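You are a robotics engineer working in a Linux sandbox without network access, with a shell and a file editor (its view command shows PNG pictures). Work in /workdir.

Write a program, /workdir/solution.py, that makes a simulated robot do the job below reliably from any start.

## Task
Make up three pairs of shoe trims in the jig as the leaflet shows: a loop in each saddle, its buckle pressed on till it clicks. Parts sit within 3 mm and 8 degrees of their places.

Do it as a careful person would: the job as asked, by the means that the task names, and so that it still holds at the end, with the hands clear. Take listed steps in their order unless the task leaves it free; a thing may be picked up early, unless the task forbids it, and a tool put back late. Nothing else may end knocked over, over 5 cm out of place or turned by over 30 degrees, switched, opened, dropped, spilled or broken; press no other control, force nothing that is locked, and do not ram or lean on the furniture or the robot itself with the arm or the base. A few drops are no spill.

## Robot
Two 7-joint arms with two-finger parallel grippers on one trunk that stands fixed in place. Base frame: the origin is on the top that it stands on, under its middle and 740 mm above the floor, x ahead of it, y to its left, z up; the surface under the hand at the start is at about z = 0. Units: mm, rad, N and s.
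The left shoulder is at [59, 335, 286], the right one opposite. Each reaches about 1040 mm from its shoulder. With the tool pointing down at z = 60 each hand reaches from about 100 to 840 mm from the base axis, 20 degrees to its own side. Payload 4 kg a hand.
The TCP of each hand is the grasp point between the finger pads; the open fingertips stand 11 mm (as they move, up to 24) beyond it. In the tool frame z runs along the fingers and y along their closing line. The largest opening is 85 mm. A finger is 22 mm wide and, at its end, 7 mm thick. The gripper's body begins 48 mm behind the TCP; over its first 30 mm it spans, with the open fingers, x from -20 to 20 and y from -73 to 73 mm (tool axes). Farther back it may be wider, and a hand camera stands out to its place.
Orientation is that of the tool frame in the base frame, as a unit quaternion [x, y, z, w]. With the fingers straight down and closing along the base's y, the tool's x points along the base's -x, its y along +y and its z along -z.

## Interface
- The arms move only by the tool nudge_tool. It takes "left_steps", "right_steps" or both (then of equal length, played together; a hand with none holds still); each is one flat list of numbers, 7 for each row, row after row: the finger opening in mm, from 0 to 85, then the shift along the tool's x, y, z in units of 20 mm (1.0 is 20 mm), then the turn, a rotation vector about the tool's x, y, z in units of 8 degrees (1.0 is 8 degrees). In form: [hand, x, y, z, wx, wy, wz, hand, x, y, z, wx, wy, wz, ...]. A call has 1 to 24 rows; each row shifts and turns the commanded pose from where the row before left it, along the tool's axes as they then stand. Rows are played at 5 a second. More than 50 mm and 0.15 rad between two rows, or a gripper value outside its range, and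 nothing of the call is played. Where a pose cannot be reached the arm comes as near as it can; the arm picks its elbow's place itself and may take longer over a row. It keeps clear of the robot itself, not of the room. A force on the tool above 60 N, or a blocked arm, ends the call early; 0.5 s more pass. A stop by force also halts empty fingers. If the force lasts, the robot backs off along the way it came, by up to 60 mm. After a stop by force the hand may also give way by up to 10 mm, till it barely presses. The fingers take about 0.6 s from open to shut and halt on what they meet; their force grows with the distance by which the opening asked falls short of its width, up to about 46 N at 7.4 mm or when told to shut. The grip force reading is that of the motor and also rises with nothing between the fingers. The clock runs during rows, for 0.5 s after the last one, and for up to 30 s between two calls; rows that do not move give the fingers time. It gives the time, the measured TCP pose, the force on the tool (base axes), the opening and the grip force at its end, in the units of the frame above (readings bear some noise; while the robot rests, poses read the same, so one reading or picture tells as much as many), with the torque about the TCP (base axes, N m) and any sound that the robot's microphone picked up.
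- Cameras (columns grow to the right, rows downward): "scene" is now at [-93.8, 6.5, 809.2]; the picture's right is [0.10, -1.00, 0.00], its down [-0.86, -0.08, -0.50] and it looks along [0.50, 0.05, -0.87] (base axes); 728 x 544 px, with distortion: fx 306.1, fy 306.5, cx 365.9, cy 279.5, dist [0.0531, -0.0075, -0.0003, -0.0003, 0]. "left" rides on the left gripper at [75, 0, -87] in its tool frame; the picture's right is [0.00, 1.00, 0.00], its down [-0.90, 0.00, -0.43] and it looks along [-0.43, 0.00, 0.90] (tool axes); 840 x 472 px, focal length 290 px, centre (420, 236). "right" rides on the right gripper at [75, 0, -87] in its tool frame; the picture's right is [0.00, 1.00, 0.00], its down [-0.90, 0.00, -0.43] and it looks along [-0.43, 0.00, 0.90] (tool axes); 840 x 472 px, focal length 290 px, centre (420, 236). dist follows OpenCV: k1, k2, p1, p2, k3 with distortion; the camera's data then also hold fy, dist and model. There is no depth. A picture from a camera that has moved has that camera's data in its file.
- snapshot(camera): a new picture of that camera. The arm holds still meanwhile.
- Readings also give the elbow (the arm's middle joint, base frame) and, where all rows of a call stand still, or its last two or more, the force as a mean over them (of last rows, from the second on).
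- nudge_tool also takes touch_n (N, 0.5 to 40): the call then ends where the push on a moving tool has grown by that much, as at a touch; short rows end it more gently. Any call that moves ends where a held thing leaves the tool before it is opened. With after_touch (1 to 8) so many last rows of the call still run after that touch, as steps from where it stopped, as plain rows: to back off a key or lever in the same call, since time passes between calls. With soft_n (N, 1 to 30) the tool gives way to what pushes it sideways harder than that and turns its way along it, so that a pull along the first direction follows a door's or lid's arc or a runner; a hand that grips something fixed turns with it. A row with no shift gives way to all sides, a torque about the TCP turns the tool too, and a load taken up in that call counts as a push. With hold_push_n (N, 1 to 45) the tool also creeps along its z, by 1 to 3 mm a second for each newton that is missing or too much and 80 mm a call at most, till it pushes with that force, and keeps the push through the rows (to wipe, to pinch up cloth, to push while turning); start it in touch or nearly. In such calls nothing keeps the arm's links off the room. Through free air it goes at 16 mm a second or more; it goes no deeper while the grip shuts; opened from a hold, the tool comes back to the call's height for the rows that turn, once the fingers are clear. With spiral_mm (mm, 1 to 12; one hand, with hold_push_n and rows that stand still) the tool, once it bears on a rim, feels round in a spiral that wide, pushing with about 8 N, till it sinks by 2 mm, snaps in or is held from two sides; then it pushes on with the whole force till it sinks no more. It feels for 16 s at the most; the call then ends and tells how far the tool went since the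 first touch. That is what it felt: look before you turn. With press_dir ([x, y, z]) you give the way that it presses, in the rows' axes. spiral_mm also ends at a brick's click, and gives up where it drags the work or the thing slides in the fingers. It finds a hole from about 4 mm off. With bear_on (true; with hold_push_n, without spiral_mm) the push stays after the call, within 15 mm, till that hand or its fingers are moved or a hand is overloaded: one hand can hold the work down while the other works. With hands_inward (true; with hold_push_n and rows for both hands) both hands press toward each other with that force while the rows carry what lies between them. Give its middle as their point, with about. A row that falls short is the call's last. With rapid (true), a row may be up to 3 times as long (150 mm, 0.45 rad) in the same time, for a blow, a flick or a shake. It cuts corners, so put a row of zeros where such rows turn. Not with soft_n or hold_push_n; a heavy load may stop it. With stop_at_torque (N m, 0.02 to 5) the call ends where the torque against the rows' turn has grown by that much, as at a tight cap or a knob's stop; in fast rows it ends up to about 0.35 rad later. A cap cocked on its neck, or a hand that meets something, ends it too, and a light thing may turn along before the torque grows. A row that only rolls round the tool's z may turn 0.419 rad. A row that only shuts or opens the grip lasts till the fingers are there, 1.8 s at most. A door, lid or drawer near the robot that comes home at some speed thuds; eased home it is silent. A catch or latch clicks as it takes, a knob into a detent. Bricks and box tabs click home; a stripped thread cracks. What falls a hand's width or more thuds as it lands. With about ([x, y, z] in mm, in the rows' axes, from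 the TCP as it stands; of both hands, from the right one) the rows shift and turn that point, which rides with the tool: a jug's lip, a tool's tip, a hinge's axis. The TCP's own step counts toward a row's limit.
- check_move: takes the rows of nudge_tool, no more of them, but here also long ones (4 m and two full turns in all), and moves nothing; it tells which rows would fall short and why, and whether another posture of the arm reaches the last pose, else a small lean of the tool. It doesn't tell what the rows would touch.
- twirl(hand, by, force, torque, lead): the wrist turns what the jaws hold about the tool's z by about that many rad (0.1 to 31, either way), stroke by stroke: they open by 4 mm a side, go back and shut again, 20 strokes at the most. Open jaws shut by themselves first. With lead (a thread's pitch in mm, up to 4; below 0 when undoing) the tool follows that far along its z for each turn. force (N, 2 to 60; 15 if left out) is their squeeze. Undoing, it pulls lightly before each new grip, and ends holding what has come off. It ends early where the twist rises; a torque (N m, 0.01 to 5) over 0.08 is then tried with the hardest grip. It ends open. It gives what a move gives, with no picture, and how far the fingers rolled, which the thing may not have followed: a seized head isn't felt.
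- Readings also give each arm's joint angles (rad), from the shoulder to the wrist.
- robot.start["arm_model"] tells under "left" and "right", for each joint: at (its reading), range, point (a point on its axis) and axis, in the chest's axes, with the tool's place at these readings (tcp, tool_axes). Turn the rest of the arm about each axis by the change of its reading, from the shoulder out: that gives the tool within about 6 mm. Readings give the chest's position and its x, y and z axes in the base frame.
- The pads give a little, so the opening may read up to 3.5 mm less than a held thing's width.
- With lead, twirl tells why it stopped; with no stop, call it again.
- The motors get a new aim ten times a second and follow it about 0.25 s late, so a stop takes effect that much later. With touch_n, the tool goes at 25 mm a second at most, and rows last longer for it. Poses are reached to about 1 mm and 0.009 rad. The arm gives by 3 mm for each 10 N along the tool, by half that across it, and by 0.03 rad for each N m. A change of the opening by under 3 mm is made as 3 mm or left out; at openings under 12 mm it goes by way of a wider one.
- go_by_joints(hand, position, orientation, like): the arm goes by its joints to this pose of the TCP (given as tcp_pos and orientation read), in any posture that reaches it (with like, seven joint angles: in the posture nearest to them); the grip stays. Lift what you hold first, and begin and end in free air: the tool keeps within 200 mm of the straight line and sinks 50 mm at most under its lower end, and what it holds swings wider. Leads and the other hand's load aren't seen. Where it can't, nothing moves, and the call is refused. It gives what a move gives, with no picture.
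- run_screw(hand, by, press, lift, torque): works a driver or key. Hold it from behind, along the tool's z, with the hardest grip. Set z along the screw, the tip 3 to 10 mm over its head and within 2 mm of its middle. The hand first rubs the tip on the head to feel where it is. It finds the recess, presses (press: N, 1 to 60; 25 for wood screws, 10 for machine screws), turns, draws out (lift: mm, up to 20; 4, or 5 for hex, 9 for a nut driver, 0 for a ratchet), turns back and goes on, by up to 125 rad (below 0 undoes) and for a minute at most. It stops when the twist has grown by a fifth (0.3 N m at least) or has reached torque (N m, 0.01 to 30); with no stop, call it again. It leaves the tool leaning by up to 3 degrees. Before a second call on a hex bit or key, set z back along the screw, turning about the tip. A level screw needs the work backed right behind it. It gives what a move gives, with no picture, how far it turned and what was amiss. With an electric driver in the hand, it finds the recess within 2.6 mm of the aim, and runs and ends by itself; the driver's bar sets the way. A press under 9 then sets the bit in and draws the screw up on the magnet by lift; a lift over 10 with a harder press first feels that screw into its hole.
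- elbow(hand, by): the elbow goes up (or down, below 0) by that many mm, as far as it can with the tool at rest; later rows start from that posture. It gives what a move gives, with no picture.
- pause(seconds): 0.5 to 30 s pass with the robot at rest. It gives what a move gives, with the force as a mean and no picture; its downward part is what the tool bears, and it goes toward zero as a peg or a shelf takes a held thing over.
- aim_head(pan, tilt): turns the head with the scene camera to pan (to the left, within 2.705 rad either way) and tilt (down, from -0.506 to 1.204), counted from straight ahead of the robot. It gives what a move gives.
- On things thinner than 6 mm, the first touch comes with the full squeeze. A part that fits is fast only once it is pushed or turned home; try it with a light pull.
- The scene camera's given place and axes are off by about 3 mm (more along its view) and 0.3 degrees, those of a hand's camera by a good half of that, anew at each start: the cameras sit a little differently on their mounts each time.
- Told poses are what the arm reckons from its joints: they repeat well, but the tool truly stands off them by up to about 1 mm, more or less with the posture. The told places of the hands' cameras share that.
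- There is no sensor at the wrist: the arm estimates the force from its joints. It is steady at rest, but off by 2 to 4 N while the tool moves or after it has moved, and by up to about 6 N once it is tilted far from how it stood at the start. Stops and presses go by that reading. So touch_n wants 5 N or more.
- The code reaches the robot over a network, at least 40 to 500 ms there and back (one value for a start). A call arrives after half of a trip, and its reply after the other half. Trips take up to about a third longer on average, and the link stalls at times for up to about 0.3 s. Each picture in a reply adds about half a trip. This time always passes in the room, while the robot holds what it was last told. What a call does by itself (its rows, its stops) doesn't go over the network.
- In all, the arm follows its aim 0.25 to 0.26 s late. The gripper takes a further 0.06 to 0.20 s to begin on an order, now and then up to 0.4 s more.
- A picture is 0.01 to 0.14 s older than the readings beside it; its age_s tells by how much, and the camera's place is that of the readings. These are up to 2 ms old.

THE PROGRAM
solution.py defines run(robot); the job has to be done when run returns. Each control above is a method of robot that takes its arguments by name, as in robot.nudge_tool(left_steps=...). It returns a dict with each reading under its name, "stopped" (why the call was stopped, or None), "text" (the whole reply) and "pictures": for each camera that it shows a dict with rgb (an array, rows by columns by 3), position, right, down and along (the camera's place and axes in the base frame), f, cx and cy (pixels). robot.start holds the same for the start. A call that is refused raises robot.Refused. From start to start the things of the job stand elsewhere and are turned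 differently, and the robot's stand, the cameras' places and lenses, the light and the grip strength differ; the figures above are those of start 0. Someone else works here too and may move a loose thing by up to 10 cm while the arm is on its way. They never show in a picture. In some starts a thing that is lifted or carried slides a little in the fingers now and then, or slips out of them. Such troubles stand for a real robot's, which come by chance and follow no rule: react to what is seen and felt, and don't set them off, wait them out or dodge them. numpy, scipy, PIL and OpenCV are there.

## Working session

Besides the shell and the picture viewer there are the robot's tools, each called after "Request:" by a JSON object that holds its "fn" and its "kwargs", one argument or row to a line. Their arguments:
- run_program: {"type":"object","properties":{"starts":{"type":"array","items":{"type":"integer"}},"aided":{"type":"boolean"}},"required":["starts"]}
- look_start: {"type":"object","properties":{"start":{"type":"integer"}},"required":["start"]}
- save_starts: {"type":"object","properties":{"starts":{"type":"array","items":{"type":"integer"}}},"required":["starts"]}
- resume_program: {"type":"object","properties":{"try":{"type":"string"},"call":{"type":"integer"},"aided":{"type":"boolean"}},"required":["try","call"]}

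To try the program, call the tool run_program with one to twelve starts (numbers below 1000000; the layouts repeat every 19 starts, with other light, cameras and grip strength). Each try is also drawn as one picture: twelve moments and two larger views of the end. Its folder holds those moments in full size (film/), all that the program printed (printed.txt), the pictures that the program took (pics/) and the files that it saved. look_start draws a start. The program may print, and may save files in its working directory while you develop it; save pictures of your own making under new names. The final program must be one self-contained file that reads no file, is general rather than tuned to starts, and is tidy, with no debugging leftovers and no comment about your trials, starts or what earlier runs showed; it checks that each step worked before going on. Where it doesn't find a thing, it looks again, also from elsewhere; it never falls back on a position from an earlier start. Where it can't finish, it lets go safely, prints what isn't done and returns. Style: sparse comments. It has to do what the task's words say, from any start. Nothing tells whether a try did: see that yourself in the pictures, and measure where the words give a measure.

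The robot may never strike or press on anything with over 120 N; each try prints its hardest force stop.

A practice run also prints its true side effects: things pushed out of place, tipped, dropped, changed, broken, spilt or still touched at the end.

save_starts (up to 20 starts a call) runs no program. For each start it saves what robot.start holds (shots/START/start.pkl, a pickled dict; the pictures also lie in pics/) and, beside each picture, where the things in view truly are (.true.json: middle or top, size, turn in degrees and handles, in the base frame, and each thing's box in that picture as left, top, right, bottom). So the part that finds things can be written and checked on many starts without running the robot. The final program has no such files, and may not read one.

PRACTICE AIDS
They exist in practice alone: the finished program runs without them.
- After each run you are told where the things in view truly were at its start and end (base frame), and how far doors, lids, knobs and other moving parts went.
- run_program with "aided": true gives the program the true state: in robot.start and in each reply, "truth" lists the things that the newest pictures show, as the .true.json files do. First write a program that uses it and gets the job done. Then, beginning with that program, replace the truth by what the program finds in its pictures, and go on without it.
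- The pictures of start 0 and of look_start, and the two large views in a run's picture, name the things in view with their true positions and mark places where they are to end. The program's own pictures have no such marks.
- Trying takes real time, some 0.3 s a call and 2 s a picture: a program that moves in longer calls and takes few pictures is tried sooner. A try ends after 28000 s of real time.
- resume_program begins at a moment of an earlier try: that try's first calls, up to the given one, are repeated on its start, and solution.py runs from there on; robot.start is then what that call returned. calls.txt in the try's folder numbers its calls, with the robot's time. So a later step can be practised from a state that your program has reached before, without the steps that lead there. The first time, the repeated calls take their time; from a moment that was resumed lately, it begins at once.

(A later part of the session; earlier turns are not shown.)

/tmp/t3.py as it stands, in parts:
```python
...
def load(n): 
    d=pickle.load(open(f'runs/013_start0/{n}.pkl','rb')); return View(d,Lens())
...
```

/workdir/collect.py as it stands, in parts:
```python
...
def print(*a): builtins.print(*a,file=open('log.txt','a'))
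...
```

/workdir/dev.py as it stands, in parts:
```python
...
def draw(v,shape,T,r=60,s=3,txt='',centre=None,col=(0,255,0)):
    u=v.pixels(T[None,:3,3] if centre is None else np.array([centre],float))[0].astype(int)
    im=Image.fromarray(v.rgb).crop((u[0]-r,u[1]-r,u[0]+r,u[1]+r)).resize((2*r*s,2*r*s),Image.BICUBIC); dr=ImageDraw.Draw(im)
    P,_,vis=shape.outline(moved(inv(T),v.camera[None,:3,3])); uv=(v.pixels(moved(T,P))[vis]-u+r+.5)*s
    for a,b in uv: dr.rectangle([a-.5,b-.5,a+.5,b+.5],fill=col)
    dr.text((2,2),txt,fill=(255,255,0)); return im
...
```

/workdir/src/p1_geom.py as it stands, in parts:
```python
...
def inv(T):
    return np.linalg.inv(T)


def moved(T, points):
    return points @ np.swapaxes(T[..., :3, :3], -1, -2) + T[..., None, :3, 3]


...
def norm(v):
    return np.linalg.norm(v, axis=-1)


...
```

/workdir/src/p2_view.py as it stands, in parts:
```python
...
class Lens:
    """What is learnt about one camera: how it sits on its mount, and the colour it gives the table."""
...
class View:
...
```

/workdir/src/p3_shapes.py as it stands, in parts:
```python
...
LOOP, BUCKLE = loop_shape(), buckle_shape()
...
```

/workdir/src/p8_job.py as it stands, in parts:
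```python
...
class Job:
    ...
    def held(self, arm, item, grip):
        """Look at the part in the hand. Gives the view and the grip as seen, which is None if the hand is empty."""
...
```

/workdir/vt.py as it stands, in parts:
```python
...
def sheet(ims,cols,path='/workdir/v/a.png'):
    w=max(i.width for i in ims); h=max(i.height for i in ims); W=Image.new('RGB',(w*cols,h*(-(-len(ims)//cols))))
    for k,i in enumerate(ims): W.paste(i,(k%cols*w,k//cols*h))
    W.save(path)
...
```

```bash
cd /workdir && cat dev.py vt.py && ls runs | tail -5 && ls runs/016_start0 | head -30 && sed -n 60,200p runs/016_start0/log.txt | cut -c1-230
```

```text
import os; os.environ['OMP_NUM_THREADS']='1'
import pickle,time,glob,json,sys
from PIL import Image,ImageDraw
for f in sorted(glob.glob('/workdir/src/p[0-9]*.py')): exec(compile(open(f).read(),f,'exec'))
np.set_printoptions(precision=2,suppress=True,linewidth=200)
cv2.setNumThreads(1)
def yaw_of(T): return np.arctan2(T[1,0],T[0,0])/DEG
def dataset(n,cal=True):
    d=pickle.load(open(glob.glob(f'/workdir/runs/01[45]_start{n}/data.pkl')[-1] if n!=13 else '/workdir/runs/015_start13/data.pkl','rb'))
    d['lens']={a:Lens() for a in('left','right')}
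    for k in('cal','survey','close'):
        vs=[]
        for p in d[k]:
            v=View(p,d['lens'][p['arm']],p['width']); v.p=p; v.arm=p['arm']; vs.append(v)
        d[k]=vs
    for a,l in d['lens'].items(): l.learn_table([v for v in d['cal']+d['survey'] if v.arm==a])
    f=f'/tmp/cal{n}.pkl'
    if cal and os.path.exists(f):
        c=pickle.load(open(f,'rb')); d['jig']=c['jig']
        for a in d['lens']: d['lens'][a].offset=c[a]
    return d
SETS=[0,1,3,4,7,8,9,11,12,13,16,17,18]
def draw(v,shape,T,r=60,s=3,txt='',centre=None,col=(0,255,0)):
    u=v.pixels(T[None,:3,3] if centre is None else np.array([centre],float))[0].astype(int)
    im=Image.fromarray(v.rgb).crop((u[0]-r,u[1]-r,u[0]+r,u[1]+r)).resize((2*r*s,2*r*s),Image.BICUBIC); dr=ImageDraw.Draw(im)
    P,_,vis=shape.outline(moved(inv(T),v.camera[None,:3,3])); uv=(v.pixels(moved(T,P))[vis]-u+r+.5)*s
    for a,b in uv: dr.rectangle([a-.5,b-.5,a+.5,b+.5],fill=col)
    dr.text((2,2),txt,fill=(255,255,0)); return im
def tilt_of(T): return np.degrees(np.arccos(np.clip(T[2,2],-1,1)))
def closeups(d):
    out={}
    for v in d['close']: out.setdefault(tuple(v.p['target']),[]).append(v)
    return [(next(t for t in d['things'] if tuple(t['centre'])==k),vs) for k,vs in out.items()]
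KINDS={'slotted loop':(LOOP,('red','tan','black')),'pronged buckle':(BUCKLE,('gold','silver','black'))}
def true_colour(t,V):
    sh,cs=KINDS[t['name']]; T=pose(t['centre'],Z*t['yaw']*DEG)[None]
    return cs[int(np.argmax([coloured(sh,c,V,T)[0] for c in cs]))]
def err(T,t): return T[:3,3]-t['centre'],(yaw_of(T)-t['yaw']+90)%180-90,tilt_of(T)-t['tilt']
import pickle,cv2,numpy as np
from PIL import Image,ImageDraw
def LD(n,run='005_start0'): return pickle.load(open(f'/workdir/runs/{run}/{n}.pkl','rb'))
def zoom(rgb,box,s,grid=20,g=0.8):
    a=(255*(rgb/255.)**g).astype('u1')
    im=Image.fromarray(a).crop(box).resize(((box[2]-box[0])*s,(box[3]-box[1])*s),Image.BICUBIC)
    if grid:
        d=ImageDraw.Draw(im)
        for x in range(-(-box[0]//grid)*grid,box[2],grid):
            X=(x-box[0])*s; d.line([X,0,X,8],fill=(255,255,0)); d.text((X+2,8),str(x),fill=(255,255,0))
        for y in range(-(-box[1]//grid)*grid,box[3],grid):
            Y=(y-box[1])*s; d.line([0,Y,8,Y],fill=(255,255,0)); d.text((10,Y),str(y),fill=(255,255,0))
    return im
def sheet(ims,cols,path='/workdir/v/a.png'):
    w=max(i.width for i in ims); h=max(i.height for i in ims); W=Image.new('RGB',(w*cols,h*(-(-len(ims)//cols))))
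    for k,i in enumerate(ims): W.paste(i,(k%cols*w,k//cols*h))
    W.save(path)
class Plot:
    def __init__(s,xl,yl,size=(560,440),step=.2):
        s.xl,s.yl,s.size=xl,yl,size; s.im=Image.new('RGB',size,'white'); s.d=ImageDraw.Draw(s.im)
        for x in np.arange(np.ceil(xl[0]/step)*step,xl[1],step):
            u=s.uv(x,0)[0]; s.d.line([u,0,u,size[1]],fill=(220,220,220)); s.d.text((u+1,0),'%.1f'%x,fill='black')
        for y in np.arange(np.ceil(yl[0]/step)*step,yl[1],step):
            v=s.uv(0,y)[1]; s.d.line([0,v,size[0],v],fill=(220,220,220)); s.d.text((0,v),'%.1f'%y,fill='black')
    def uv(s,x,y): return (x-s.xl[0])/(s.xl[1]-s.xl[0])*s.size[0],(s.yl[1]-y)/(s.yl[1]-s.yl[0])*s.size[1]
    def dots(s,x,y,c):
        c=np.broadcast_to(c,(len(x),3))
        for a,b,k in zip(*s.uv(x,y),c): s.d.rectangle([a,b,a+1,b+1],fill=tuple(int(i) for i in k))
015_start7
015_start8
015_start9
016_start0
016_start3
c0047_held.png
c0049_held.png
c0067_held.png
c0069_held.png
c0090_held.png
c0092_held.png
c0112_held.png
c0135_held.png
c0137_held.png
c0155_held.png
c0157_held.png
c0176_held.png
c0178_held.png
c0198_held.png
c0200_held.png
c0206_held.png
c0212_held.png
c0302_held.png
c0304_held.png
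c0310_held.png
c0316_held.png
c0322_held.png
c0335_held.png
c0348_held.png
c0393_held.png
c0395_held.png
c0408_held.png
c0421_held.png
c0440_held.png
c0484_held.png
   #209 nudge_tool stopped: stopped in row 8 (left hand): the force on the tool changed by as much as was asked; the commanded pose now lies on the row's line, as far along as th heard: None
  #209 lower h 3.9 [353.3  64.1  59.9] y0.2 t179.4 off [ 0.3 -0.2] F [-1.2, 1.3, 1.9]
  #212 held w28.9 part-in-tool [ 0.5 -0.3 21.9] pitch -0.6 roll 0.0 | was part-in-tool [ 0.2  0.1 21.9] pitch -0.6 roll 0.0 err [0.4 0.1 0.3] 0.4 tilt 0
   #215 nudge_tool stopped: stopped in row 9 (left hand): the force on the tool changed by as much as was asked; the commanded pose now lies on the row's line, as far along as th heard: None
  #215 lower h 1.5 [354.4  64.   59.9] y-0.1 t179.4 off [ 0.3 -0.3] F [0.9, -0.8, -1.4]
   #218 nudge_tool stopped: None heard: snap
  #219 press True z 60.0
  #221 deliver True
#221 t380 choose silver buckle [ 300.5 -262.9   23. ] y170.9 t0.0
  #226 inspect right 2 views 0.54 [ 300.3 -262.7   23.8] y171.1 t3.0 err [-1.7  0.3  0.8] 0.1 tilt 0
  #235 FAIL pick 1153 right [ 301.4 -263.    46.1] y-8.9 t177.0 at [ 304.  -263.3   98.7] w 42.1
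  #235 pick False
#235 t409 choose silver buckle [ 300.3 -262.7   23.8] y171.1 t3.0
  #239 inspect right 2 views 0.55 [ 299.9 -263.6   23.8] y171.9 t3.1 err [-2.1 -0.6  0.8] 0.9 tilt 0
   #246 nudge_tool stopped: stopped in row 1 (right hand): the force on the tool passed its limit at 60 N (the readings are from after the stop); the commanded pose is now the me heard: None
  #247 pick right w29 lean 4
  #248 held w0.0 None | was part-in-tool [ 0.1 -0.1 21.7] pitch 6.0 roll -0.3 
  #249 deliver False
#270 t463 SURVEY 2 rests; black b 0.73 [ 309 -202   18]; gold b 0.59 [ 212 -246   22]; silver b 0.52 [ 223 -187   22]; gold b 0.38 [ 291 -321   22]; black l 0.49 [433 491  20]; black l 0.46 [433 550  25]; silver b 0.22 [231 497  1
#270 t463 choose silver buckle [ 222.7 -187.4   21.9] y169.9 t175.0
  #275 inspect right 2 views 0.62 [ 222.4 -187.9   22.4] y169.2 t0.0 err [-1.6  0.1 -0.6] -0.8 tilt 0
  #280 inspect left 2 views 0.51 [ 223.7 -187.1   23.1] y169.8 t0.0 err [-0.3  0.9  0.1] -0.2 tilt 0
  #289 FAIL pick 1153 left [ 223.7 -187.1   45.4] y169.8 t180.0 at [ 224.  -186.9   97.9] w 42.1
  #289 pick False
#289 t514 choose silver buckle [ 223.7 -187.1   23.1] y169.8 t0.0
  #293 inspect left 2 views 0.49 [ 223.6 -189.5   22.5] y171.7 t0.0 err [ 0.6  0.5 -0.5] -0.3 tilt 0
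  #301 pick left w29 lean 0
  #302 held w28.9 part-in-tool [-0.8 -0.  24.1] pitch 1.8 roll -0.2 | was part-in-tool [ 0.2 -0.2 21.9] pitch 0.0 roll -0.0 err [-0.6 -0.2 -2.3] -0.4 tilt 1
  #304 held w28.9 part-in-tool [-0.8  0.1 24.1] pitch 1.8 roll -0.2 | was part-in-tool [-0.8 -0.  24.1] pitch 1.8 roll -0.2 err [-0.9 -0.1 -2.4] -0.8 tilt 2
   #307 nudge_tool stopped: stopped in row 6 (left hand): the force on the tool changed by as much as was asked; the commanded pose now lies on the row's line, as far along as th heard: None
  #307 lower h 6.9 [355.2  -0.1  62.2] y1.1 t178.2 off [0.1 0.4] F [-1.6, -0.8, -0.6]
  #310 held w28.9 part-in-tool [-1.   0.2 24.1] pitch 1.8 roll -0.2 | was part-in-tool [-0.8  0.1 24.1] pitch 1.8 roll -0.2 err [-1.1 -0.1 -2.2] -0.6 tilt 2
   #313 nudge_tool stopped: stopped in row 7 (left hand): the force on the tool changed by as much as was asked; the commanded pose now lies on the row's line, as far along as th heard: None
  #313 lower h 6.6 [355.4   0.1  62.2] y0.9 t178.2 off [-0.1  0. ] F [-2.1, -0.9, 1.2]
  #316 held w28.9 part-in-tool [ 0.4  0.3 22.3] pitch 0.3 roll -0.2 | was part-in-tool [-1.   0.2 24.1] pitch 1.8 roll -0.2 err [ 0.2  0.2 -0.6] -0.4 tilt 2
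   #319 nudge_tool stopped: stopped in row 9 (left hand): the force on the tool changed by as much as was asked; the commanded pose now lies on the row's line, as far along as th heard: None
  #319 lower h 3.2 [356.1   0.3  60.3] y0.6 t179.6 off [ 0.4 -0.3] F [-0.7, -0.5, -0.8]
  #322 held w28.9 part-in-tool [ 0.4 -0.1 22.3] pitch 0.3 roll -0.2 | was part-in-tool [ 0.4  0.3 22.3] pitch 0.3 roll -0.2 err [ 0.1  0.1 -0.2] 0.3 tilt 1
   #325 nudge_tool stopped: stopped in row 9 (left hand): the force on the tool changed by as much as was asked; the commanded pose now lies on the row's line, as far along as th heard: None
  #325 lower h 1.2 [353.4   0.1  60.3] y0.3 t179.6 off [ 0.3 -0.6] F [-1.1, 0.3, 1.3]
  #332 press False z 38.3
  #335 held w28.3 part-in-tool [-0.   0.  22.3] pitch 0.3 roll -0.2 | was part-in-tool [ 0.4 -0.1 22.3] pitch 0.3 roll -0.2 err [  0.8   0.4 -16.3] -1.1 tilt 1
  #338 lower h -3.6 [355.1   1.4  60.3] y1.2 t179.6 off [ 0.5 -0.2] F [0.0, -0.5, -1.0]
  #345 press False z 35.6
  #348 held w28.3 part-in-tool [ 0.2 -0.4 22.3] pitch 0.3 roll -0.2 | was part-in-tool [-0.   0.  22.3] pitch 0.3 roll -0.2 err [  1.1   0.1 -19. ] -0.1 tilt 0
  #351 lower h -3.2 [354.9  -1.8  60.3] y0.2 t179.6 off [ 0.  -0.1] F [-0.1, 0.7, 0.1]
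  #358 press False z 35.5
  #363 lower h -3.6 [139.5 -60.2  27. ] y-29.9 t179.6 off [-0.4  0.1] F [1.5, -1.9, 0.0]
  #365 laid [140.  -60.    4.7] y150.0 t0.0
  #365 deliver False
#365 t631 choose silver buckle [140.  -60.    4.7] y150.0 t0.0
  #370 inspect left 2 views 0.60 [138.6 -59.4  13.6] y150.6 t0.0 err [-0.4  0.6  0.6] 0.6 tilt 0
   #378 nudge_tool stopped: stopped in row 3 (left hand): the held thing left the tool; the commanded pose is now the measured one heard: snap
  #380 FAIL pick 1153 left [138.6 -59.4  35.9] y-29.4 t180.0 at [138.7 -60.6  98.6] w 42.4
  #380 pick False
#380 t651 choose silver buckle [138.6 -59.4  13.6] y150.6 t0.0
  #384 inspect left 2 views 0.64 [143.2 -55.8  11.3] y152.7 t0.0 err [ 0.2  0.2 -0.7] -0.3 tilt 0
  #392 pick left w29 lean 0
  #393 held w28.9 part-in-tool [-1.5  0.8 23.7] pitch 0.1 roll -0.1 | was part-in-tool [ 0.2  0.2 22.1] pitch -0.2 roll 0.2 err [ 2.5 -0.6 -1.7] 0.4 tilt 0
  #395 held w28.9 part-in-tool [-2.2  0.8 23.7] pitch 0.1 roll -0.1 | was part-in-tool [-1.5  0.8 23.7] pitch 0.1 roll -0.1 err [ 2.6  0.4 -1.6] -0.9 tilt 0
  #398 lower h -2.0 [353.4  -0.4  61.7] y-178.8 t179.8 off [ 1.8 -0. ] F [2.0, 0.9, 3.6]
  #405 press False z 35.9
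  #408 held w28.3 part-in-tool [-1.8  0.4 23.7] pitch 0.1 roll -0.1 | was part-in-tool [-2.2  0.8 23.7] pitch 0.1 roll -0.1 err [  1.7   0.6 -19.9] 0.1 tilt 0
  #411 lower h -3.0 [353.7  -0.2  61.7] y-180.0 t179.8 off [-0.  -0.3] F [0.9, -1.1, -1.7]
  #418 press False z 35.8
  #421 held w28.3 part-in-tool [-9.6 -0.4 15.8] pitch -2.1 roll -0.1 | was part-in-tool [-1.8  0.4 23.7] pitch 0.1 roll -0.1 err [  9.9   0.4 -12.6] 0.6 tilt 0
   #425 nudge_tool stopped: stopped in row 9 (left hand): the force on the tool changed by as much as was asked; the commanded pose now lies on the row's line, as far along as th heard: None
  #425 lower h -1.1 [131.5 -54.5  24.9] y149.6 t177.9 off [0.1 0. ] F [0.2, -1.3, 1.5]
  #427 laid [140.  -60.    9.5] y150.0 t0.0
  #427 deliver False
#427 t728 choose silver buckle [140.  -60.    9.5] y150.0 t0.0
  #431 inspect left 2 views 0.57 [131.9 -54.2  11.3] y150.9 t0.0 err [ 0.9  0.8 -0.7] -0.1 tilt 0
  #439 pick left w29 lean 0
  #440 held w28.9 part-in-tool [ 0.1  0.6 20.1] pitch -1.9 roll -0.3 | was part-in-tool [ 0.2 -0.3 21.9] pitch -0.1 roll -0.1 err [1.  0.6 1.3] -1.2 tilt 0
   #444 nudge_tool stopped: stopped in row 5 (left hand): the force on the tool changed by as much as was asked; the commanded pose now lies on the row's line, as far along as th heard: None
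  #444 lower h 9.4 [139.3 -60.2  25. ] y151.4 t178.0 off [-0.8 -0.6] F [-1.1, -1.0, -0.5]
  #445 FAIL lay_aside 1177 left [139.3 -60.2  25. ] y151.4 t178.0 at [139.4 -60.6 103.5] w 28.9
   #449 nudge_tool stopped: stopped in row 5 (left hand): the force on the tool changed by as much as was asked; the commanded pose now lies on the row's line, as far along as th heard: None
  #449 lower h 8.8 [139.5 -20.5  25. ] y-178.6 t178.0 off [ 0.  -0.6] F [0.0, -0.4, 0.6]
  #450 FAIL lay_aside 1177 left [139.5 -20.5  25. ] y-178.6 t178.0 at [139.8 -20.6 104.1] w 28.9
   #454 nudge_tool stopped: stopped in row 5 (left hand): the force on the tool changed by as much as was asked; the commanded pose now lies on the row's line, as far along as th heard: None
  #454 lower h 9.0 [139.8 -60.7  25. ] y-148.6 t178.0 off [-0.2 -0.3] F [0.4, 1.0, -0.5]
  #455 FAIL lay_aside 1177 left [139.8 -60.7  25. ] y-148.6 t178.0 at [140.  -61.2 104.1] w 28.9
   #459 nudge_tool stopped: stopped in row 6 (left hand): the force on the tool changed by as much as was asked; the commanded pose now lies on the row's line, as far along as th heard: None
  #459 lower h 8.8 [140.2 -20.7  25. ] y-118.6 t178.0 off [-0.3 -0.5] F [0.5, 1.2, -0.9]
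  #460 FAIL lay_aside 1177 left [140.2 -20.7  25. ] y-118.6 t178.0 at [140.5 -20.8 103.8] w 28.9
   #464 nudge_tool stopped: stopped in row 6 (left hand): the force on the tool changed by as much as was asked; the commanded pose now lies on the row's line, as far along as th heard: None
  #464 lower h 8.6 [140.7  20.2  25. ] y-28.6 t178.0 off [-0.2  0.4] F [-0.2, 1.1, -0.7]
  #465 FAIL lay_aside 1177 left [140.7  20.2  25. ] y-28.6 t178.0 at [141.3  20.6 103.7] w 28.9
   #468 nudge_tool stopped: stopped in row 9 (left hand): the force on the tool changed by as much as was asked; the commanded pose now lies on the row's line, as far along as th heard: None
  #468 lower h 2.2 [131.2 -54.4  31.4] y152.3 t178.0 off [ 0.  -0.2] F [1.1, -1.7, 0.8]
  #470 FAIL put_back 1188 left [131.2 -54.4  31.4] y152.3 t178.0 at [129.3 -53.5  98.9] w 37.7
  #470 laid [131.9 -54.2  11.3] y150.9 t0.0
  #470 deliver False
#470 t813 choose silver buckle [131.9 -54.2  11.3] y150.9 t0.0
  #475 inspect right 2 views 0.60 [131.1 -55.9  11.6] y151.4 t0.0 err [-0.9 -0.9 -0.4] -1.6 tilt 0
  #483 pick right w29 lean 0
  #484 held w28.9 part-in-tool [ 1.3 -0.3 19.2] pitch -1.9 roll -0.1 | was part-in-tool [ 0.3 -0.  21.8] pitch -0.1 roll -0.2 err [-2.3  0.1  2.1] -1.3 tilt 0
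   #488 nudge_tool stopped: stopped in row 4 (right hand): the force on the tool changed by as much as was asked; the commanded pose now lies on the row's line, as far along as t heard: None
  #488 lower h 9.3 [140.8 -60.   24.9] y150.9 t178.1 off [0.  0.1] F [0.5, -1.5, 2.1]
  #489 FAIL lay_aside 1177 right [140.8 -60.   24.9] y150.9 t178.1 at [140.7 -60.4 103.9] w 28.9
   #493 nudge_tool stopped: stopped in row 4 (right hand): the force on the tool changed by as much as was asked; the commanded pose now lies on the row's line, as far along as t heard: None
  #493 lower h 9.4 [140.7 -19.6  24.9] y-179.1 t178.1 off [0.1 0. ] F [0.1, -1.3, 3.5]
  #494 FAIL lay_aside 1177 right [140.7 -19.6  24.9] y-179.1 t178.1 at [140.4 -19.8 104.5] w 28.9
   #498 nudge_tool stopped: stopped in row 5 (right hand): the force on the tool changed by as much as was asked; the commanded pose now lies on the row's line, as far along as t heard: None
  #498 lower h 9.2 [140.4 -59.3  24.9] y-149.1 t178.1 off [0.1 0.1] F [0.8, -1.5, 1.6]
  #499 FAIL lay_aside 1177 right [140.4 -59.3  24.9] y-149.1 t178.1 at [139.8 -60.  103.7] w 28.9
   #503 nudge_tool stopped: stopped in row 6 (right hand): the force on the tool changed by as much as was asked; the commanded pose now lies on the row's line, as far along as t heard: None
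  #503 lower h 8.9 [140.4  60.7  24.9] y-149.1 t178.1 off [ 0.  -0.6] F [-0.2, -1.7, 4.1]
  #504 FAIL lay_aside 1177 right [140.4  60.7  24.9] y-149.1 t178.1 at [139.7  60.5 103.6] w 28.9
   #508 nudge_tool stopped: stopped in row 5 (right hand): the force on the tool changed by as much as was asked; the commanded pose now lies on the row's line, as far along as t heard: None
  #508 lower h 9.2 [140.7 -20.4  24.9] y120.9 t178.1 off [-0.2  0.4] F [1.8, -1.1, 2.8]
  #509 FAIL lay_aside 1177 right [140.7 -20.4  24.9] y120.9 t178.1 at [140.4 -20.7 103.9] w 28.9
   #512 nudge_tool stopped: stopped in row 9 (right hand): the force on the tool changed by as much as was asked; the commanded pose now lies on the row's line, as far along as t heard: None
  #512 lower h 3.2 [131.9 -55.8  30.8] y152.3 t178.1 off [-0.2  0.3] F [0.0, -1.0, 1.6]
  #514 FAIL put_back 1188 right [131.9 -55.8  30.8] y152.3 t178.1 at [129.8 -55.3  98.6] w 37.7
  #514 laid [131.1 -55.9  11.6] y151.4 t0.0
  #514 deliver False
#514 t897 choose silver buckle [131.1 -55.9  11.6] y151.4 t0.0
  #518 inspect right 2 views 0.61 [131.2 -55.6  11.7] y151.6 t0.0 err [-0.8 -0.6 -0.3] -1.4 tilt 0
  #526 pick right w29 lean 0
  #527 held w28.9 part-in-tool [-2.4  0.2 26.1] pitch 1.3 roll 0.3 | was part-in-tool [-0.3 -0.6 21.9] pitch -0.1 roll 0.3 err [-3.2  1.   2.2] 2.6 tilt 0
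  #529 held w28.9 part-in-tool [-1.9  0.3 26.1] pitch 1.3 roll 0.3 | was part-in-tool [-2.4  0.2 26.1] pitch 1.3 roll 0.3 err [-3.3 -0.1  1.6] 0.5 tilt 2
  #532 lower h -2.3 [354.9   0.   64.1] y-0.4 t178.7 off [-0.4 -0.1] F [-1.0, -1.7, 4.5]
  #539 press False z 36.4
  #542 held w28.1 part-in-tool [-1.1  0.3 26.1] pitch 1.3 roll 0.3 | was part-in-tool [-1.9  0.3 26.1] pitch 1.3 roll 0.3 err [ -1.   -0.6 -23.4] 1.1 tilt 0
  #545 lower h -3.6 [354.1   0.3  64.1] y-1.8 t178.7 off [ 0.1 -0. ] F [-0.1, -1.3, 1.5]
  #552 press False z 35.9
  #555 held w28.1 part-in-tool [-1.1  0.6 26.1] pitch 1.3 roll 0.3 | was part-in-tool [-1.1  0.3 26.1] pitch 1.3 roll 0.3 err [ -0.5  -1.1 -22.6] 4.2 tilt 0
  #558 lower h -3.3 [355.4   0.2  64.1] y-4.4 t178.7 off [-0.1  0.2] F [1.0, -0.7, 0.7]
  #565 press False z 36.1
  #568 held w28.9 part-in-tool [-0.6  0.4 26.1] pitch 1.3 roll 0.3 | was part-in-tool [-1.1  0.6 26.1] pitch 1.3 roll 0.3 err [  0.7  -1.5 -25. ] 2.0 tilt 6
  #571 lower h -2.8 [352.1   0.3  64.1] y-3.6 t178.7 off [ 0.2 -0.4] F [0.0, -1.6, 1.1]
  #578 press False z 36.4
  #581 held w28.3 part-in-tool [-0.3  0.2 26.1] pitch 1.3 roll 0.3 | was part-in-tool [-0.6  0.4 26.1] pitch 1.3 roll 0.3 err [  0.2  -1.5 -26.2] 3.2 tilt 7
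  #584 lower h -3.5 [353.1   1.7  64.1] y-4.3 t178.7 off [ 0.5 -0. ] F [-0.7, -1.7, 1.9]
  #591 press False z 36.1
  #594 held w28.3 part-in-tool [ 0.3 -0.2 26.1] pitch 1.3 roll 0.3 | was part-in-tool [-0.3  0.2 26.1] pitch 1.3 roll 0.3 err [  1.   -1.2 -26.5] 3.1 tilt 6
  #597 lower h -3.3 [352.7  -1.5  64.1] y-3.6 t178.7 off [0.6 0.2] F [-1.4, -1.9, 0.7]
  #604 press False z 35.5
  #609 lower h -3.7 [139.1 -60.   30.8] y-3.2 t178.7 off [ 0.6 -0.1] F [0.8, -1.2, 1.5]
```

```bash
cd /workdir && sed -n 1,59p runs/016_start0/log.txt | cut -c1-200 | grep -v 'as much as' | head -45; python - <<'E'
from vt import *
import glob
fs=sorted(glob.glob('runs/016_start0/c0*_held.png'))[:18]
sheet([Image.open(f) for f in fs[::2]+[fs[-1]]][:10],5)
E
```

```text
#34 t68 SURVEY 2 rests; red l 0.94 [265 328   6]; black l 0.91 [368 330   6]; red l 0.89 [275 214  24]; silver b 0.56 [ 300 -263   23]; tan l 0.74 [364 113  21]; tan l 0.74 [375 235  16]; silver b 0.4
#34 t68 choose tan loop [364.5 112.7  21.4] y80.2 t4.8
  #38 inspect right 2 views 0.78 [362.3 111.5  21.5] y80.0 t6.2 err [-1.7 -0.5  0.5] -0.0 tilt 6
  #46 pick right w29 lean 6
  #47 held w25.5 part-in-tool [-5.2  0.8 33.8] pitch 11.1 roll -0.1 | was part-in-tool [ 0.2 -0.1 22.4] pitch 0.0 roll -0.1 err [  0.1   5.2 -10.5] 0.1 tilt 6
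  #49 held w25.5 part-in-tool [-6.3 -0.5 33.6] pitch 11.1 roll -0.1 | was part-in-tool [-5.2  0.8 33.8] pitch 11.1 roll -0.1 err [ -4.3  -0.2 -11.1] 1.2 tilt 11
  #52 lower h -3.4 [353.   63.3  66.2] y-1.6 t168.9 off [0.1 0.4] F [1.4, -1.3, 1.6]
  #54 deliver True
#54 t117 choose black loop [ 221.9 -105.3   12.4] y19.0 t11.4
  #58 inspect right 2 views 0.88 [ 220.1 -105.7   12.8] y18.5 t12.2 err [-1.9  0.3  0.8] -0.5 tilt 11
  #66 pick right w29 lean 2
  #67 held w25.5 part-in-tool [-5.3 -1.6 37.7] pitch -3.0 roll -0.2 | was part-in-tool [ 1.1 -0.3 24.3] pitch -12.2 roll -0.2 err [ -7.7  -1.6 -11.8] -1.0 tilt 11
  #69 held w25.5 part-in-tool [-5.  -0.5 37.7] pitch -3.0 roll -0.2 | was part-in-tool [-5.3 -1.6 37.7] pitch -3.0 roll -0.2 err [ -7.6   0.1 -12.2] -1.2 tilt 8
  #72 lower h -2.9 [360.5  -1.1  69.3] y0.5 t177.0 off [0.1 0.1] F [0.5, -1.4, 0.9]
  #74 deliver True
#74 t147 choose red loop [274.8 214.3  24.1] y144.7 t0.8
  #80 inspect left 2 views 0.73 [275.5 214.8  24.1] y144.5 t0.3 err [ 0.5 -0.2  0.1] -0.5 tilt 0
  #89 pick left w29 lean 0
  #90 held w25.5 part-in-tool [-6.4  0.1 33.5] pitch 10.4 roll 0.1 | was part-in-tool [-0.3 -0.1 22.6] pitch -0.0 roll 0.2 err [ -4.    3.2 -11. ] 0.8 tilt 0
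  #92 held w25.5 part-in-tool [-5.8  0.9 33.6] pitch 10.4 roll 0.1 | was part-in-tool [-6.4  0.1 33.5] pitch 10.4 roll 0.1 err [ -2.6  -1.  -11.7] 0.9 tilt 10
  #95 lower h -3.5 [353.2 -63.   66.1] y-1.2 t169.6 off [0.2 0.5] F [0.3, -0.5, 0.5]
  #97 deliver True
#97 t190 choose tan loop [375.  234.9  16.4] y39.6 t19.1
  #102 inspect left 2 views 0.87 [375.3 234.5  16. ] y39.6 t18.6 err [1.3 0.5 1. ] 0.6 tilt 17
  #111 pick left w29 lean 1
  #112 held w25.5 part-in-tool [ 5.7  2.  32. ] pitch 32.7 roll -0.4 | was part-in-tool [ 5.1 -0.  25.9] pitch 18.0 roll -0.3 err [ 1.8 -0.9 -4.9] 2.1 tilt 17
  #117 lower h 5.0 [447.  202.   29.8] y58.5 t147.3 off [0.3 0.3] F [0.5, 0.1, 0.3]
  #119 laid [460. 220.   6.] y60.0 t0.0
  #119 deliver False
#119 t226 choose tan loop [460. 220.   6.] y60.0 t0.0
  #125 inspect left 2 views 0.88 [458.8 219.5   6.1] y58.5 t0.6 err [ 0.8 -0.5  0.1] -0.5 tilt 0
  #134 pick left w29 lean 0
  #135 held w25.5 part-in-tool [-4.7  1.2 32.4] pitch 9.5 roll -0.3 | was part-in-tool [-0.2  0.5 22.1] pitch 0.2 roll -0.1 err [-1.8 -5.  -9.5] 0.5 tilt 0
  #137 held w25.5 part-in-tool [-4.8  1.  32.4] pitch 9.5 roll -0.3 | was part-in-tool [-4.7  1.2 32.4] pitch 9.5 roll -0.3 err [ -2.1  -0.4 -10.7] 1.4 tilt 10
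  #140 lower h -3.4 [264.4  65.1  64.8] y-1.0 t170.5 off [0.4 0.1] F [-1.9, 0.3, -1.1]
  #142 deliver True
#142 t260 choose black loop [368.4 330.1   6.2] y0.1 t1.5
  #146 inspect left 2 views 0.86 [368.7 330.    5.9] y-0.1 t0.4 err [ 0.7 -0.  -0.1] -0.1 tilt 0
  #154 pick left w29 lean 1
  #155 held w25.5 part-in-tool [-6.   0.2 33.2] pitch 10.4 roll -0.2 | was part-in-tool [-0.2 -0.1 22.2] pitch -0.2 roll -0.0 err [ -5.5  -0.5 -11.1] 1.0 tilt 0
  #157 held w25.5 part-in-tool [-5.9  0.5 33.2] pitch 10.4 roll -0.2 | was part-in-tool [-6.   0.2 33.2] pitch 10.4 roll -0.2 err [ -3.5  -0.9 -11.6] 1.2 tilt 10
  #160 lower h -3.8 [264.6   0.7  65.7] y-1.1 t169.6 off [ 0.3 -0. ] F [-0.4, 0.4, 0.6]
  #162 deliver True
#162 t295 choose red loop [265.4 327.9   5.9] y8.2 t0.6
  #167 inspect left 2 views 0.92 [265.6 328.    6.7] y8.1 t0.6 err [0.6 0.  0.7] 0.1 tilt 0
```

View /workdir/v/a.png

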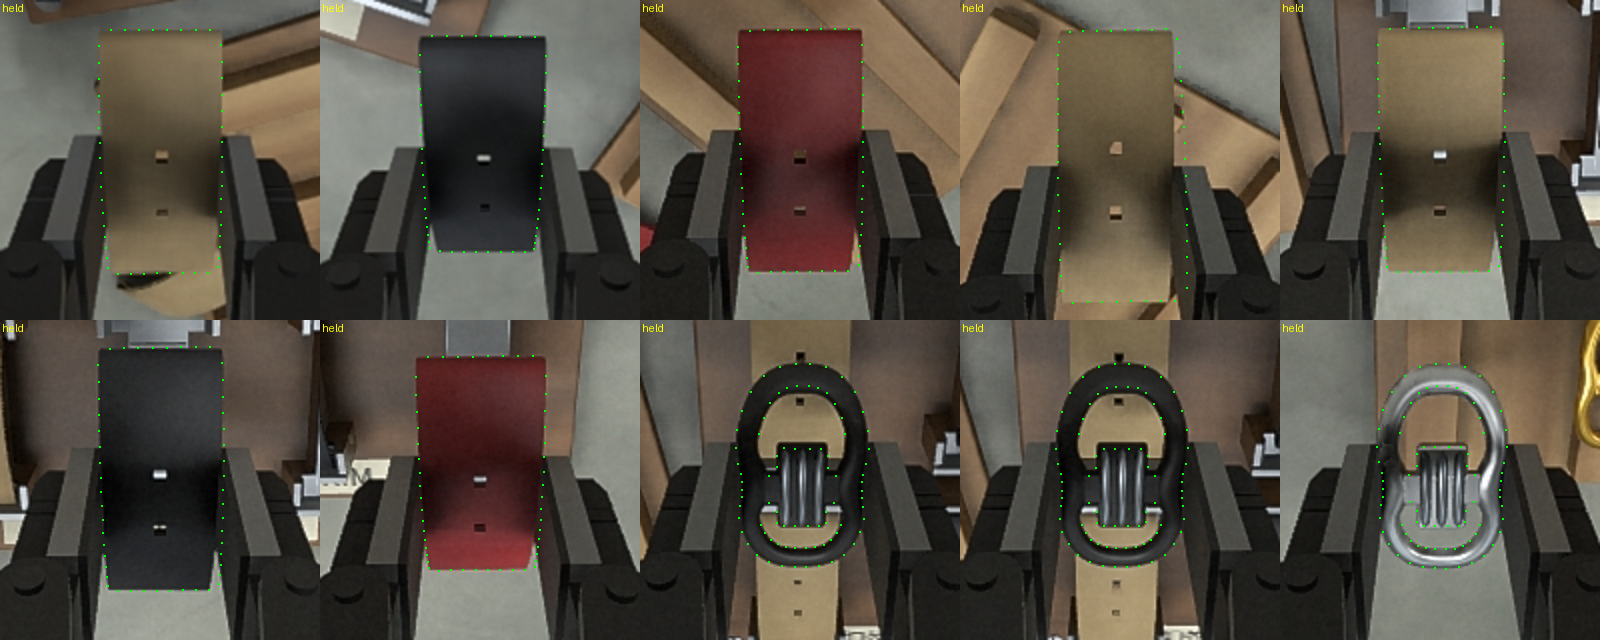

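```bash
cd /workdir && cat > /tmp/hh.py <<'E'
import sys; sys.path.insert(0,'/workdir')
from dev import *
from vt import sheet
import copy
def held_sets(paths):
    out=[]
    for p in paths:
        for h in pickle.load(open(p,'rb')):
            l=Lens(); l.offset,l.table=h['offset'],h['table']
            v=View(dict(rgb=h['rgb'],right=h['told'][:3,0],down=h['told'][:3,1],along=h['told'][:3,2],position=h['told'][:3,3],f=h['focal'][0],cx=h['centre'][0]+.5,cy=h['centre'][1]+.5),l,h['opening'])
            h['view']=v; h['path']=p; out.append(h)
    return out
def truth(h):
    ts=[t for t in h['truth'] if t['name']==('slotted loop' if h['shape']=='loop' else 'pronged buckle')]
    c=moved(h['tool'],np.array([[0,0,22.]]))[0]
    return min(ts,key=lambda t:norm(c-t['centre']))
if __name__=='__main__':
    H=[h for h in held_sets(['runs/016_start0/held.pkl','runs/016_start3/held.pkl']) if h['shape']=='loop' and h['opening']>15]
    ims=[]
    for h in H:
        t=truth(h); print(h['n'],h['opening'],moved(inv(h['tool']),np.array([t['centre']]))[0],t['tilt'],t.get('size'),inv(h['grip'])[:3,3])
    for h in [H[0],H[2],H[4],H[9]]:
        sq=copy.copy(LOOP); sq.points=LOOP.points*[1,h['opening']/29,1]
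        ims.append(draw(h['view'],sq,h['tool']@inv(h['grip']) if h is not H[9] else h['tool']@inv(H[7]['grip']),r=75,s=3))
    sheet(ims,4)
E
python /tmp/hh.py
```

```text
47 25.5 [-1.14  0.43 22.86] 6 [66.0, 29.0, 12.0] [ 0.17 -0.07 22.37]
49 25.5 [ 0.03 -0.84 23.53] 11 [66.0, 29.0, 12.0] [-5.17  0.81 33.81]
67 25.5 [ 2.51 -0.93 25.84] 11 [66.0, 29.0, 12.0] [ 1.06 -0.26 24.31]
69 25.5 [ 2.01 -0.38 25.13] 8 [66.0, 29.0, 12.0] [-5.28 -1.58 37.67]
90 25.5 [-1.25  0.33 22.5 ] 0 [66.0, 29.0, 12.0] [-0.32 -0.07 22.56]
92 25.5 [-1.17 -0.12 22.56] 10 [66.0, 29.0, 12.0] [-6.38  0.05 33.51]
112 25.5 [ 4.88  0.07 27.05] 17 [66.0, 29.0, 12.0] [ 5.09 -0.   25.89]
135 25.5 [ 0.46  0.12 22.9 ] 0 [66.0, 29.0, 12.0] [-0.16  0.45 22.15]
137 25.5 [-1.05  0.48 22.21] 10 [66.0, 29.0, 12.0] [-4.65  1.17 32.43]
155 25.5 [-0.57 -0.37 22.01] 0 [66.0, 29.0, 12.0] [-0.17 -0.11 22.17]
157 25.5 [-0.39 -0.49 22.37] 10 [66.0, 29.0, 12.0] [-5.97  0.19 33.18]
176 25.5 [ 1.26  0.2  22.92] 0 [66.0, 29.0, 12.0] [ 1.39 -0.08 22.41]
178 25.5 [ 1.64  0.25 23.44] 7 [66.0, 29.0, 12.0] [-4.13  0.62 34.38]
57 25.9 [-3.91 -0.14 21.26] 17 [66.0, 29.0, 12.0] [-4.51 -0.33 18.61]
59 25.9 [-4.27  0.05 21.41] 1 [66.0, 29.0, 12.0] [-2.81  2.24 17.89]
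65 25.9 [-3.88 -0.43 20.73] 1 [66.0, 29.0, 12.0] [-2.69  2.29 17.84]
71 25.9 [-3.86  0.47 20.72] 1 [66.0, 29.0, 12.0] [-2.66  2.34 17.82]
77 25.5 [-3.86  0.15 20.5 ] 1 [66.0, 29.0, 12.0] [-2.44  2.46 17.72]
83 25.5 [-3.68 -0.45 20.33] 1 [66.0, 29.0, 12.0] [-2.48  2.35 17.74]
89 25.5 [-3.92 -0.58 20.77] 1 [66.0, 29.0, 12.0] [-2.07  2.14 17.56]
113 25.5 [ 0.61 -0.3  23.32] 0 [66.0, 29.0, 12.0] [ 0.11  0.12 22.  ]
115 25.5 [ 0.88 -0.68 22.7 ] 8 [66.0, 29.0, 12.0] [-4.55 -0.5  33.42]
135 16.4 [ 15.51  28.1  103.72] 172 [66.0, 29.0, 12.0] [ 0.07 -0.41 24.17]
193 24.8 [-7.08 -2.08 19.69] 36 [66.0, 29.0, 12.0] [-6.96 -0.65 20.12]
197 24.8 [-6.61 -2.24 19.09] 5 [66.0, 29.0, 12.0] [-9.56 -1.56 24.84]
362 25.5 [-0.82 -0.7  23.78] 6 [66.0, 29.0, 12.0] [-0.22 -0.35 21.72]
364 25.5 [-0.32 -0.34 24.21] 12 [66.0, 29.0, 12.0] [-5.54 -1.76 35.25]
384 25.5 [-5.36 -0.76 23.07] 4 [66.0, 29.0, 12.0] [-6.55 -0.06 21.94]
386 25.5 [-6.41 -0.25 23.37] 8 [66.0, 29.0, 12.0] [-10.7   -1.43  33.13]
581 25.5 [ 0.68 -0.79 22.7 ] 0 [66.0, 29.0, 12.0] [ 1.31 -0.13 21.85]
583 25.5 [ 0.54 -0.21 21.47] 6 [66.0, 29.0, 12.0] [-5.11 -1.22 32.53]
```

View /workdir/v/a.png

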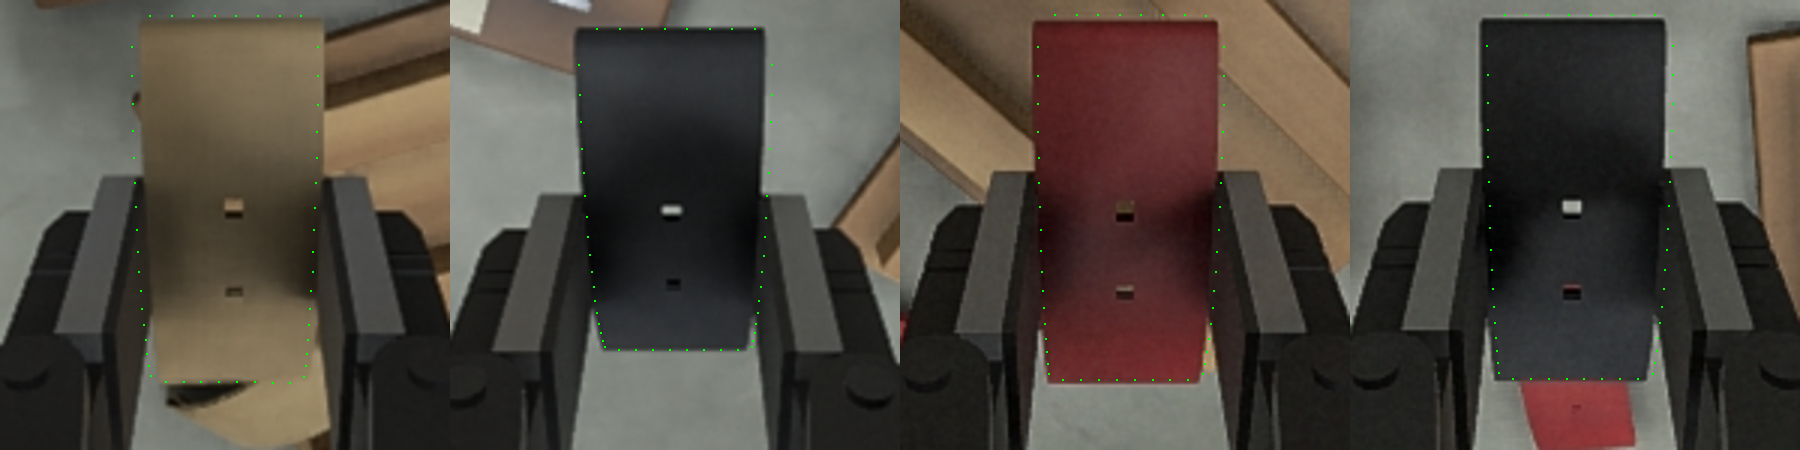

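```bash
cd /workdir && ls runs/016_start0 | grep -v png; sed -n '240,248p;323,333p' runs/016_start0/calls.txt | cut -c1-420
```

```text
calls.txt
film
held.pkl
log.txt
pics
printed.txt
solution.py
240 414.4 s nudge_tool
241 423.3 s go_by_joints
242 423.4 s check_move
243 423.5 s snapshot
244 425.3 s nudge_tool
245 427.7 s nudge_tool
246 428.8 s nudge_tool
247 430.4 s nudge_tool
248 430.5 s snapshot
323 560.3 s check_move
324 562.2 s nudge_tool
325 564.7 s nudge_tool
326 566.5 s nudge_tool
327 568.4 s nudge_tool
328 570.1 s nudge_tool
329 571.9 s nudge_tool
330 573.9 s nudge_tool
331 575.7 s nudge_tool
332 577.5 s nudge_tool
333 579.4 s nudge_tool
```

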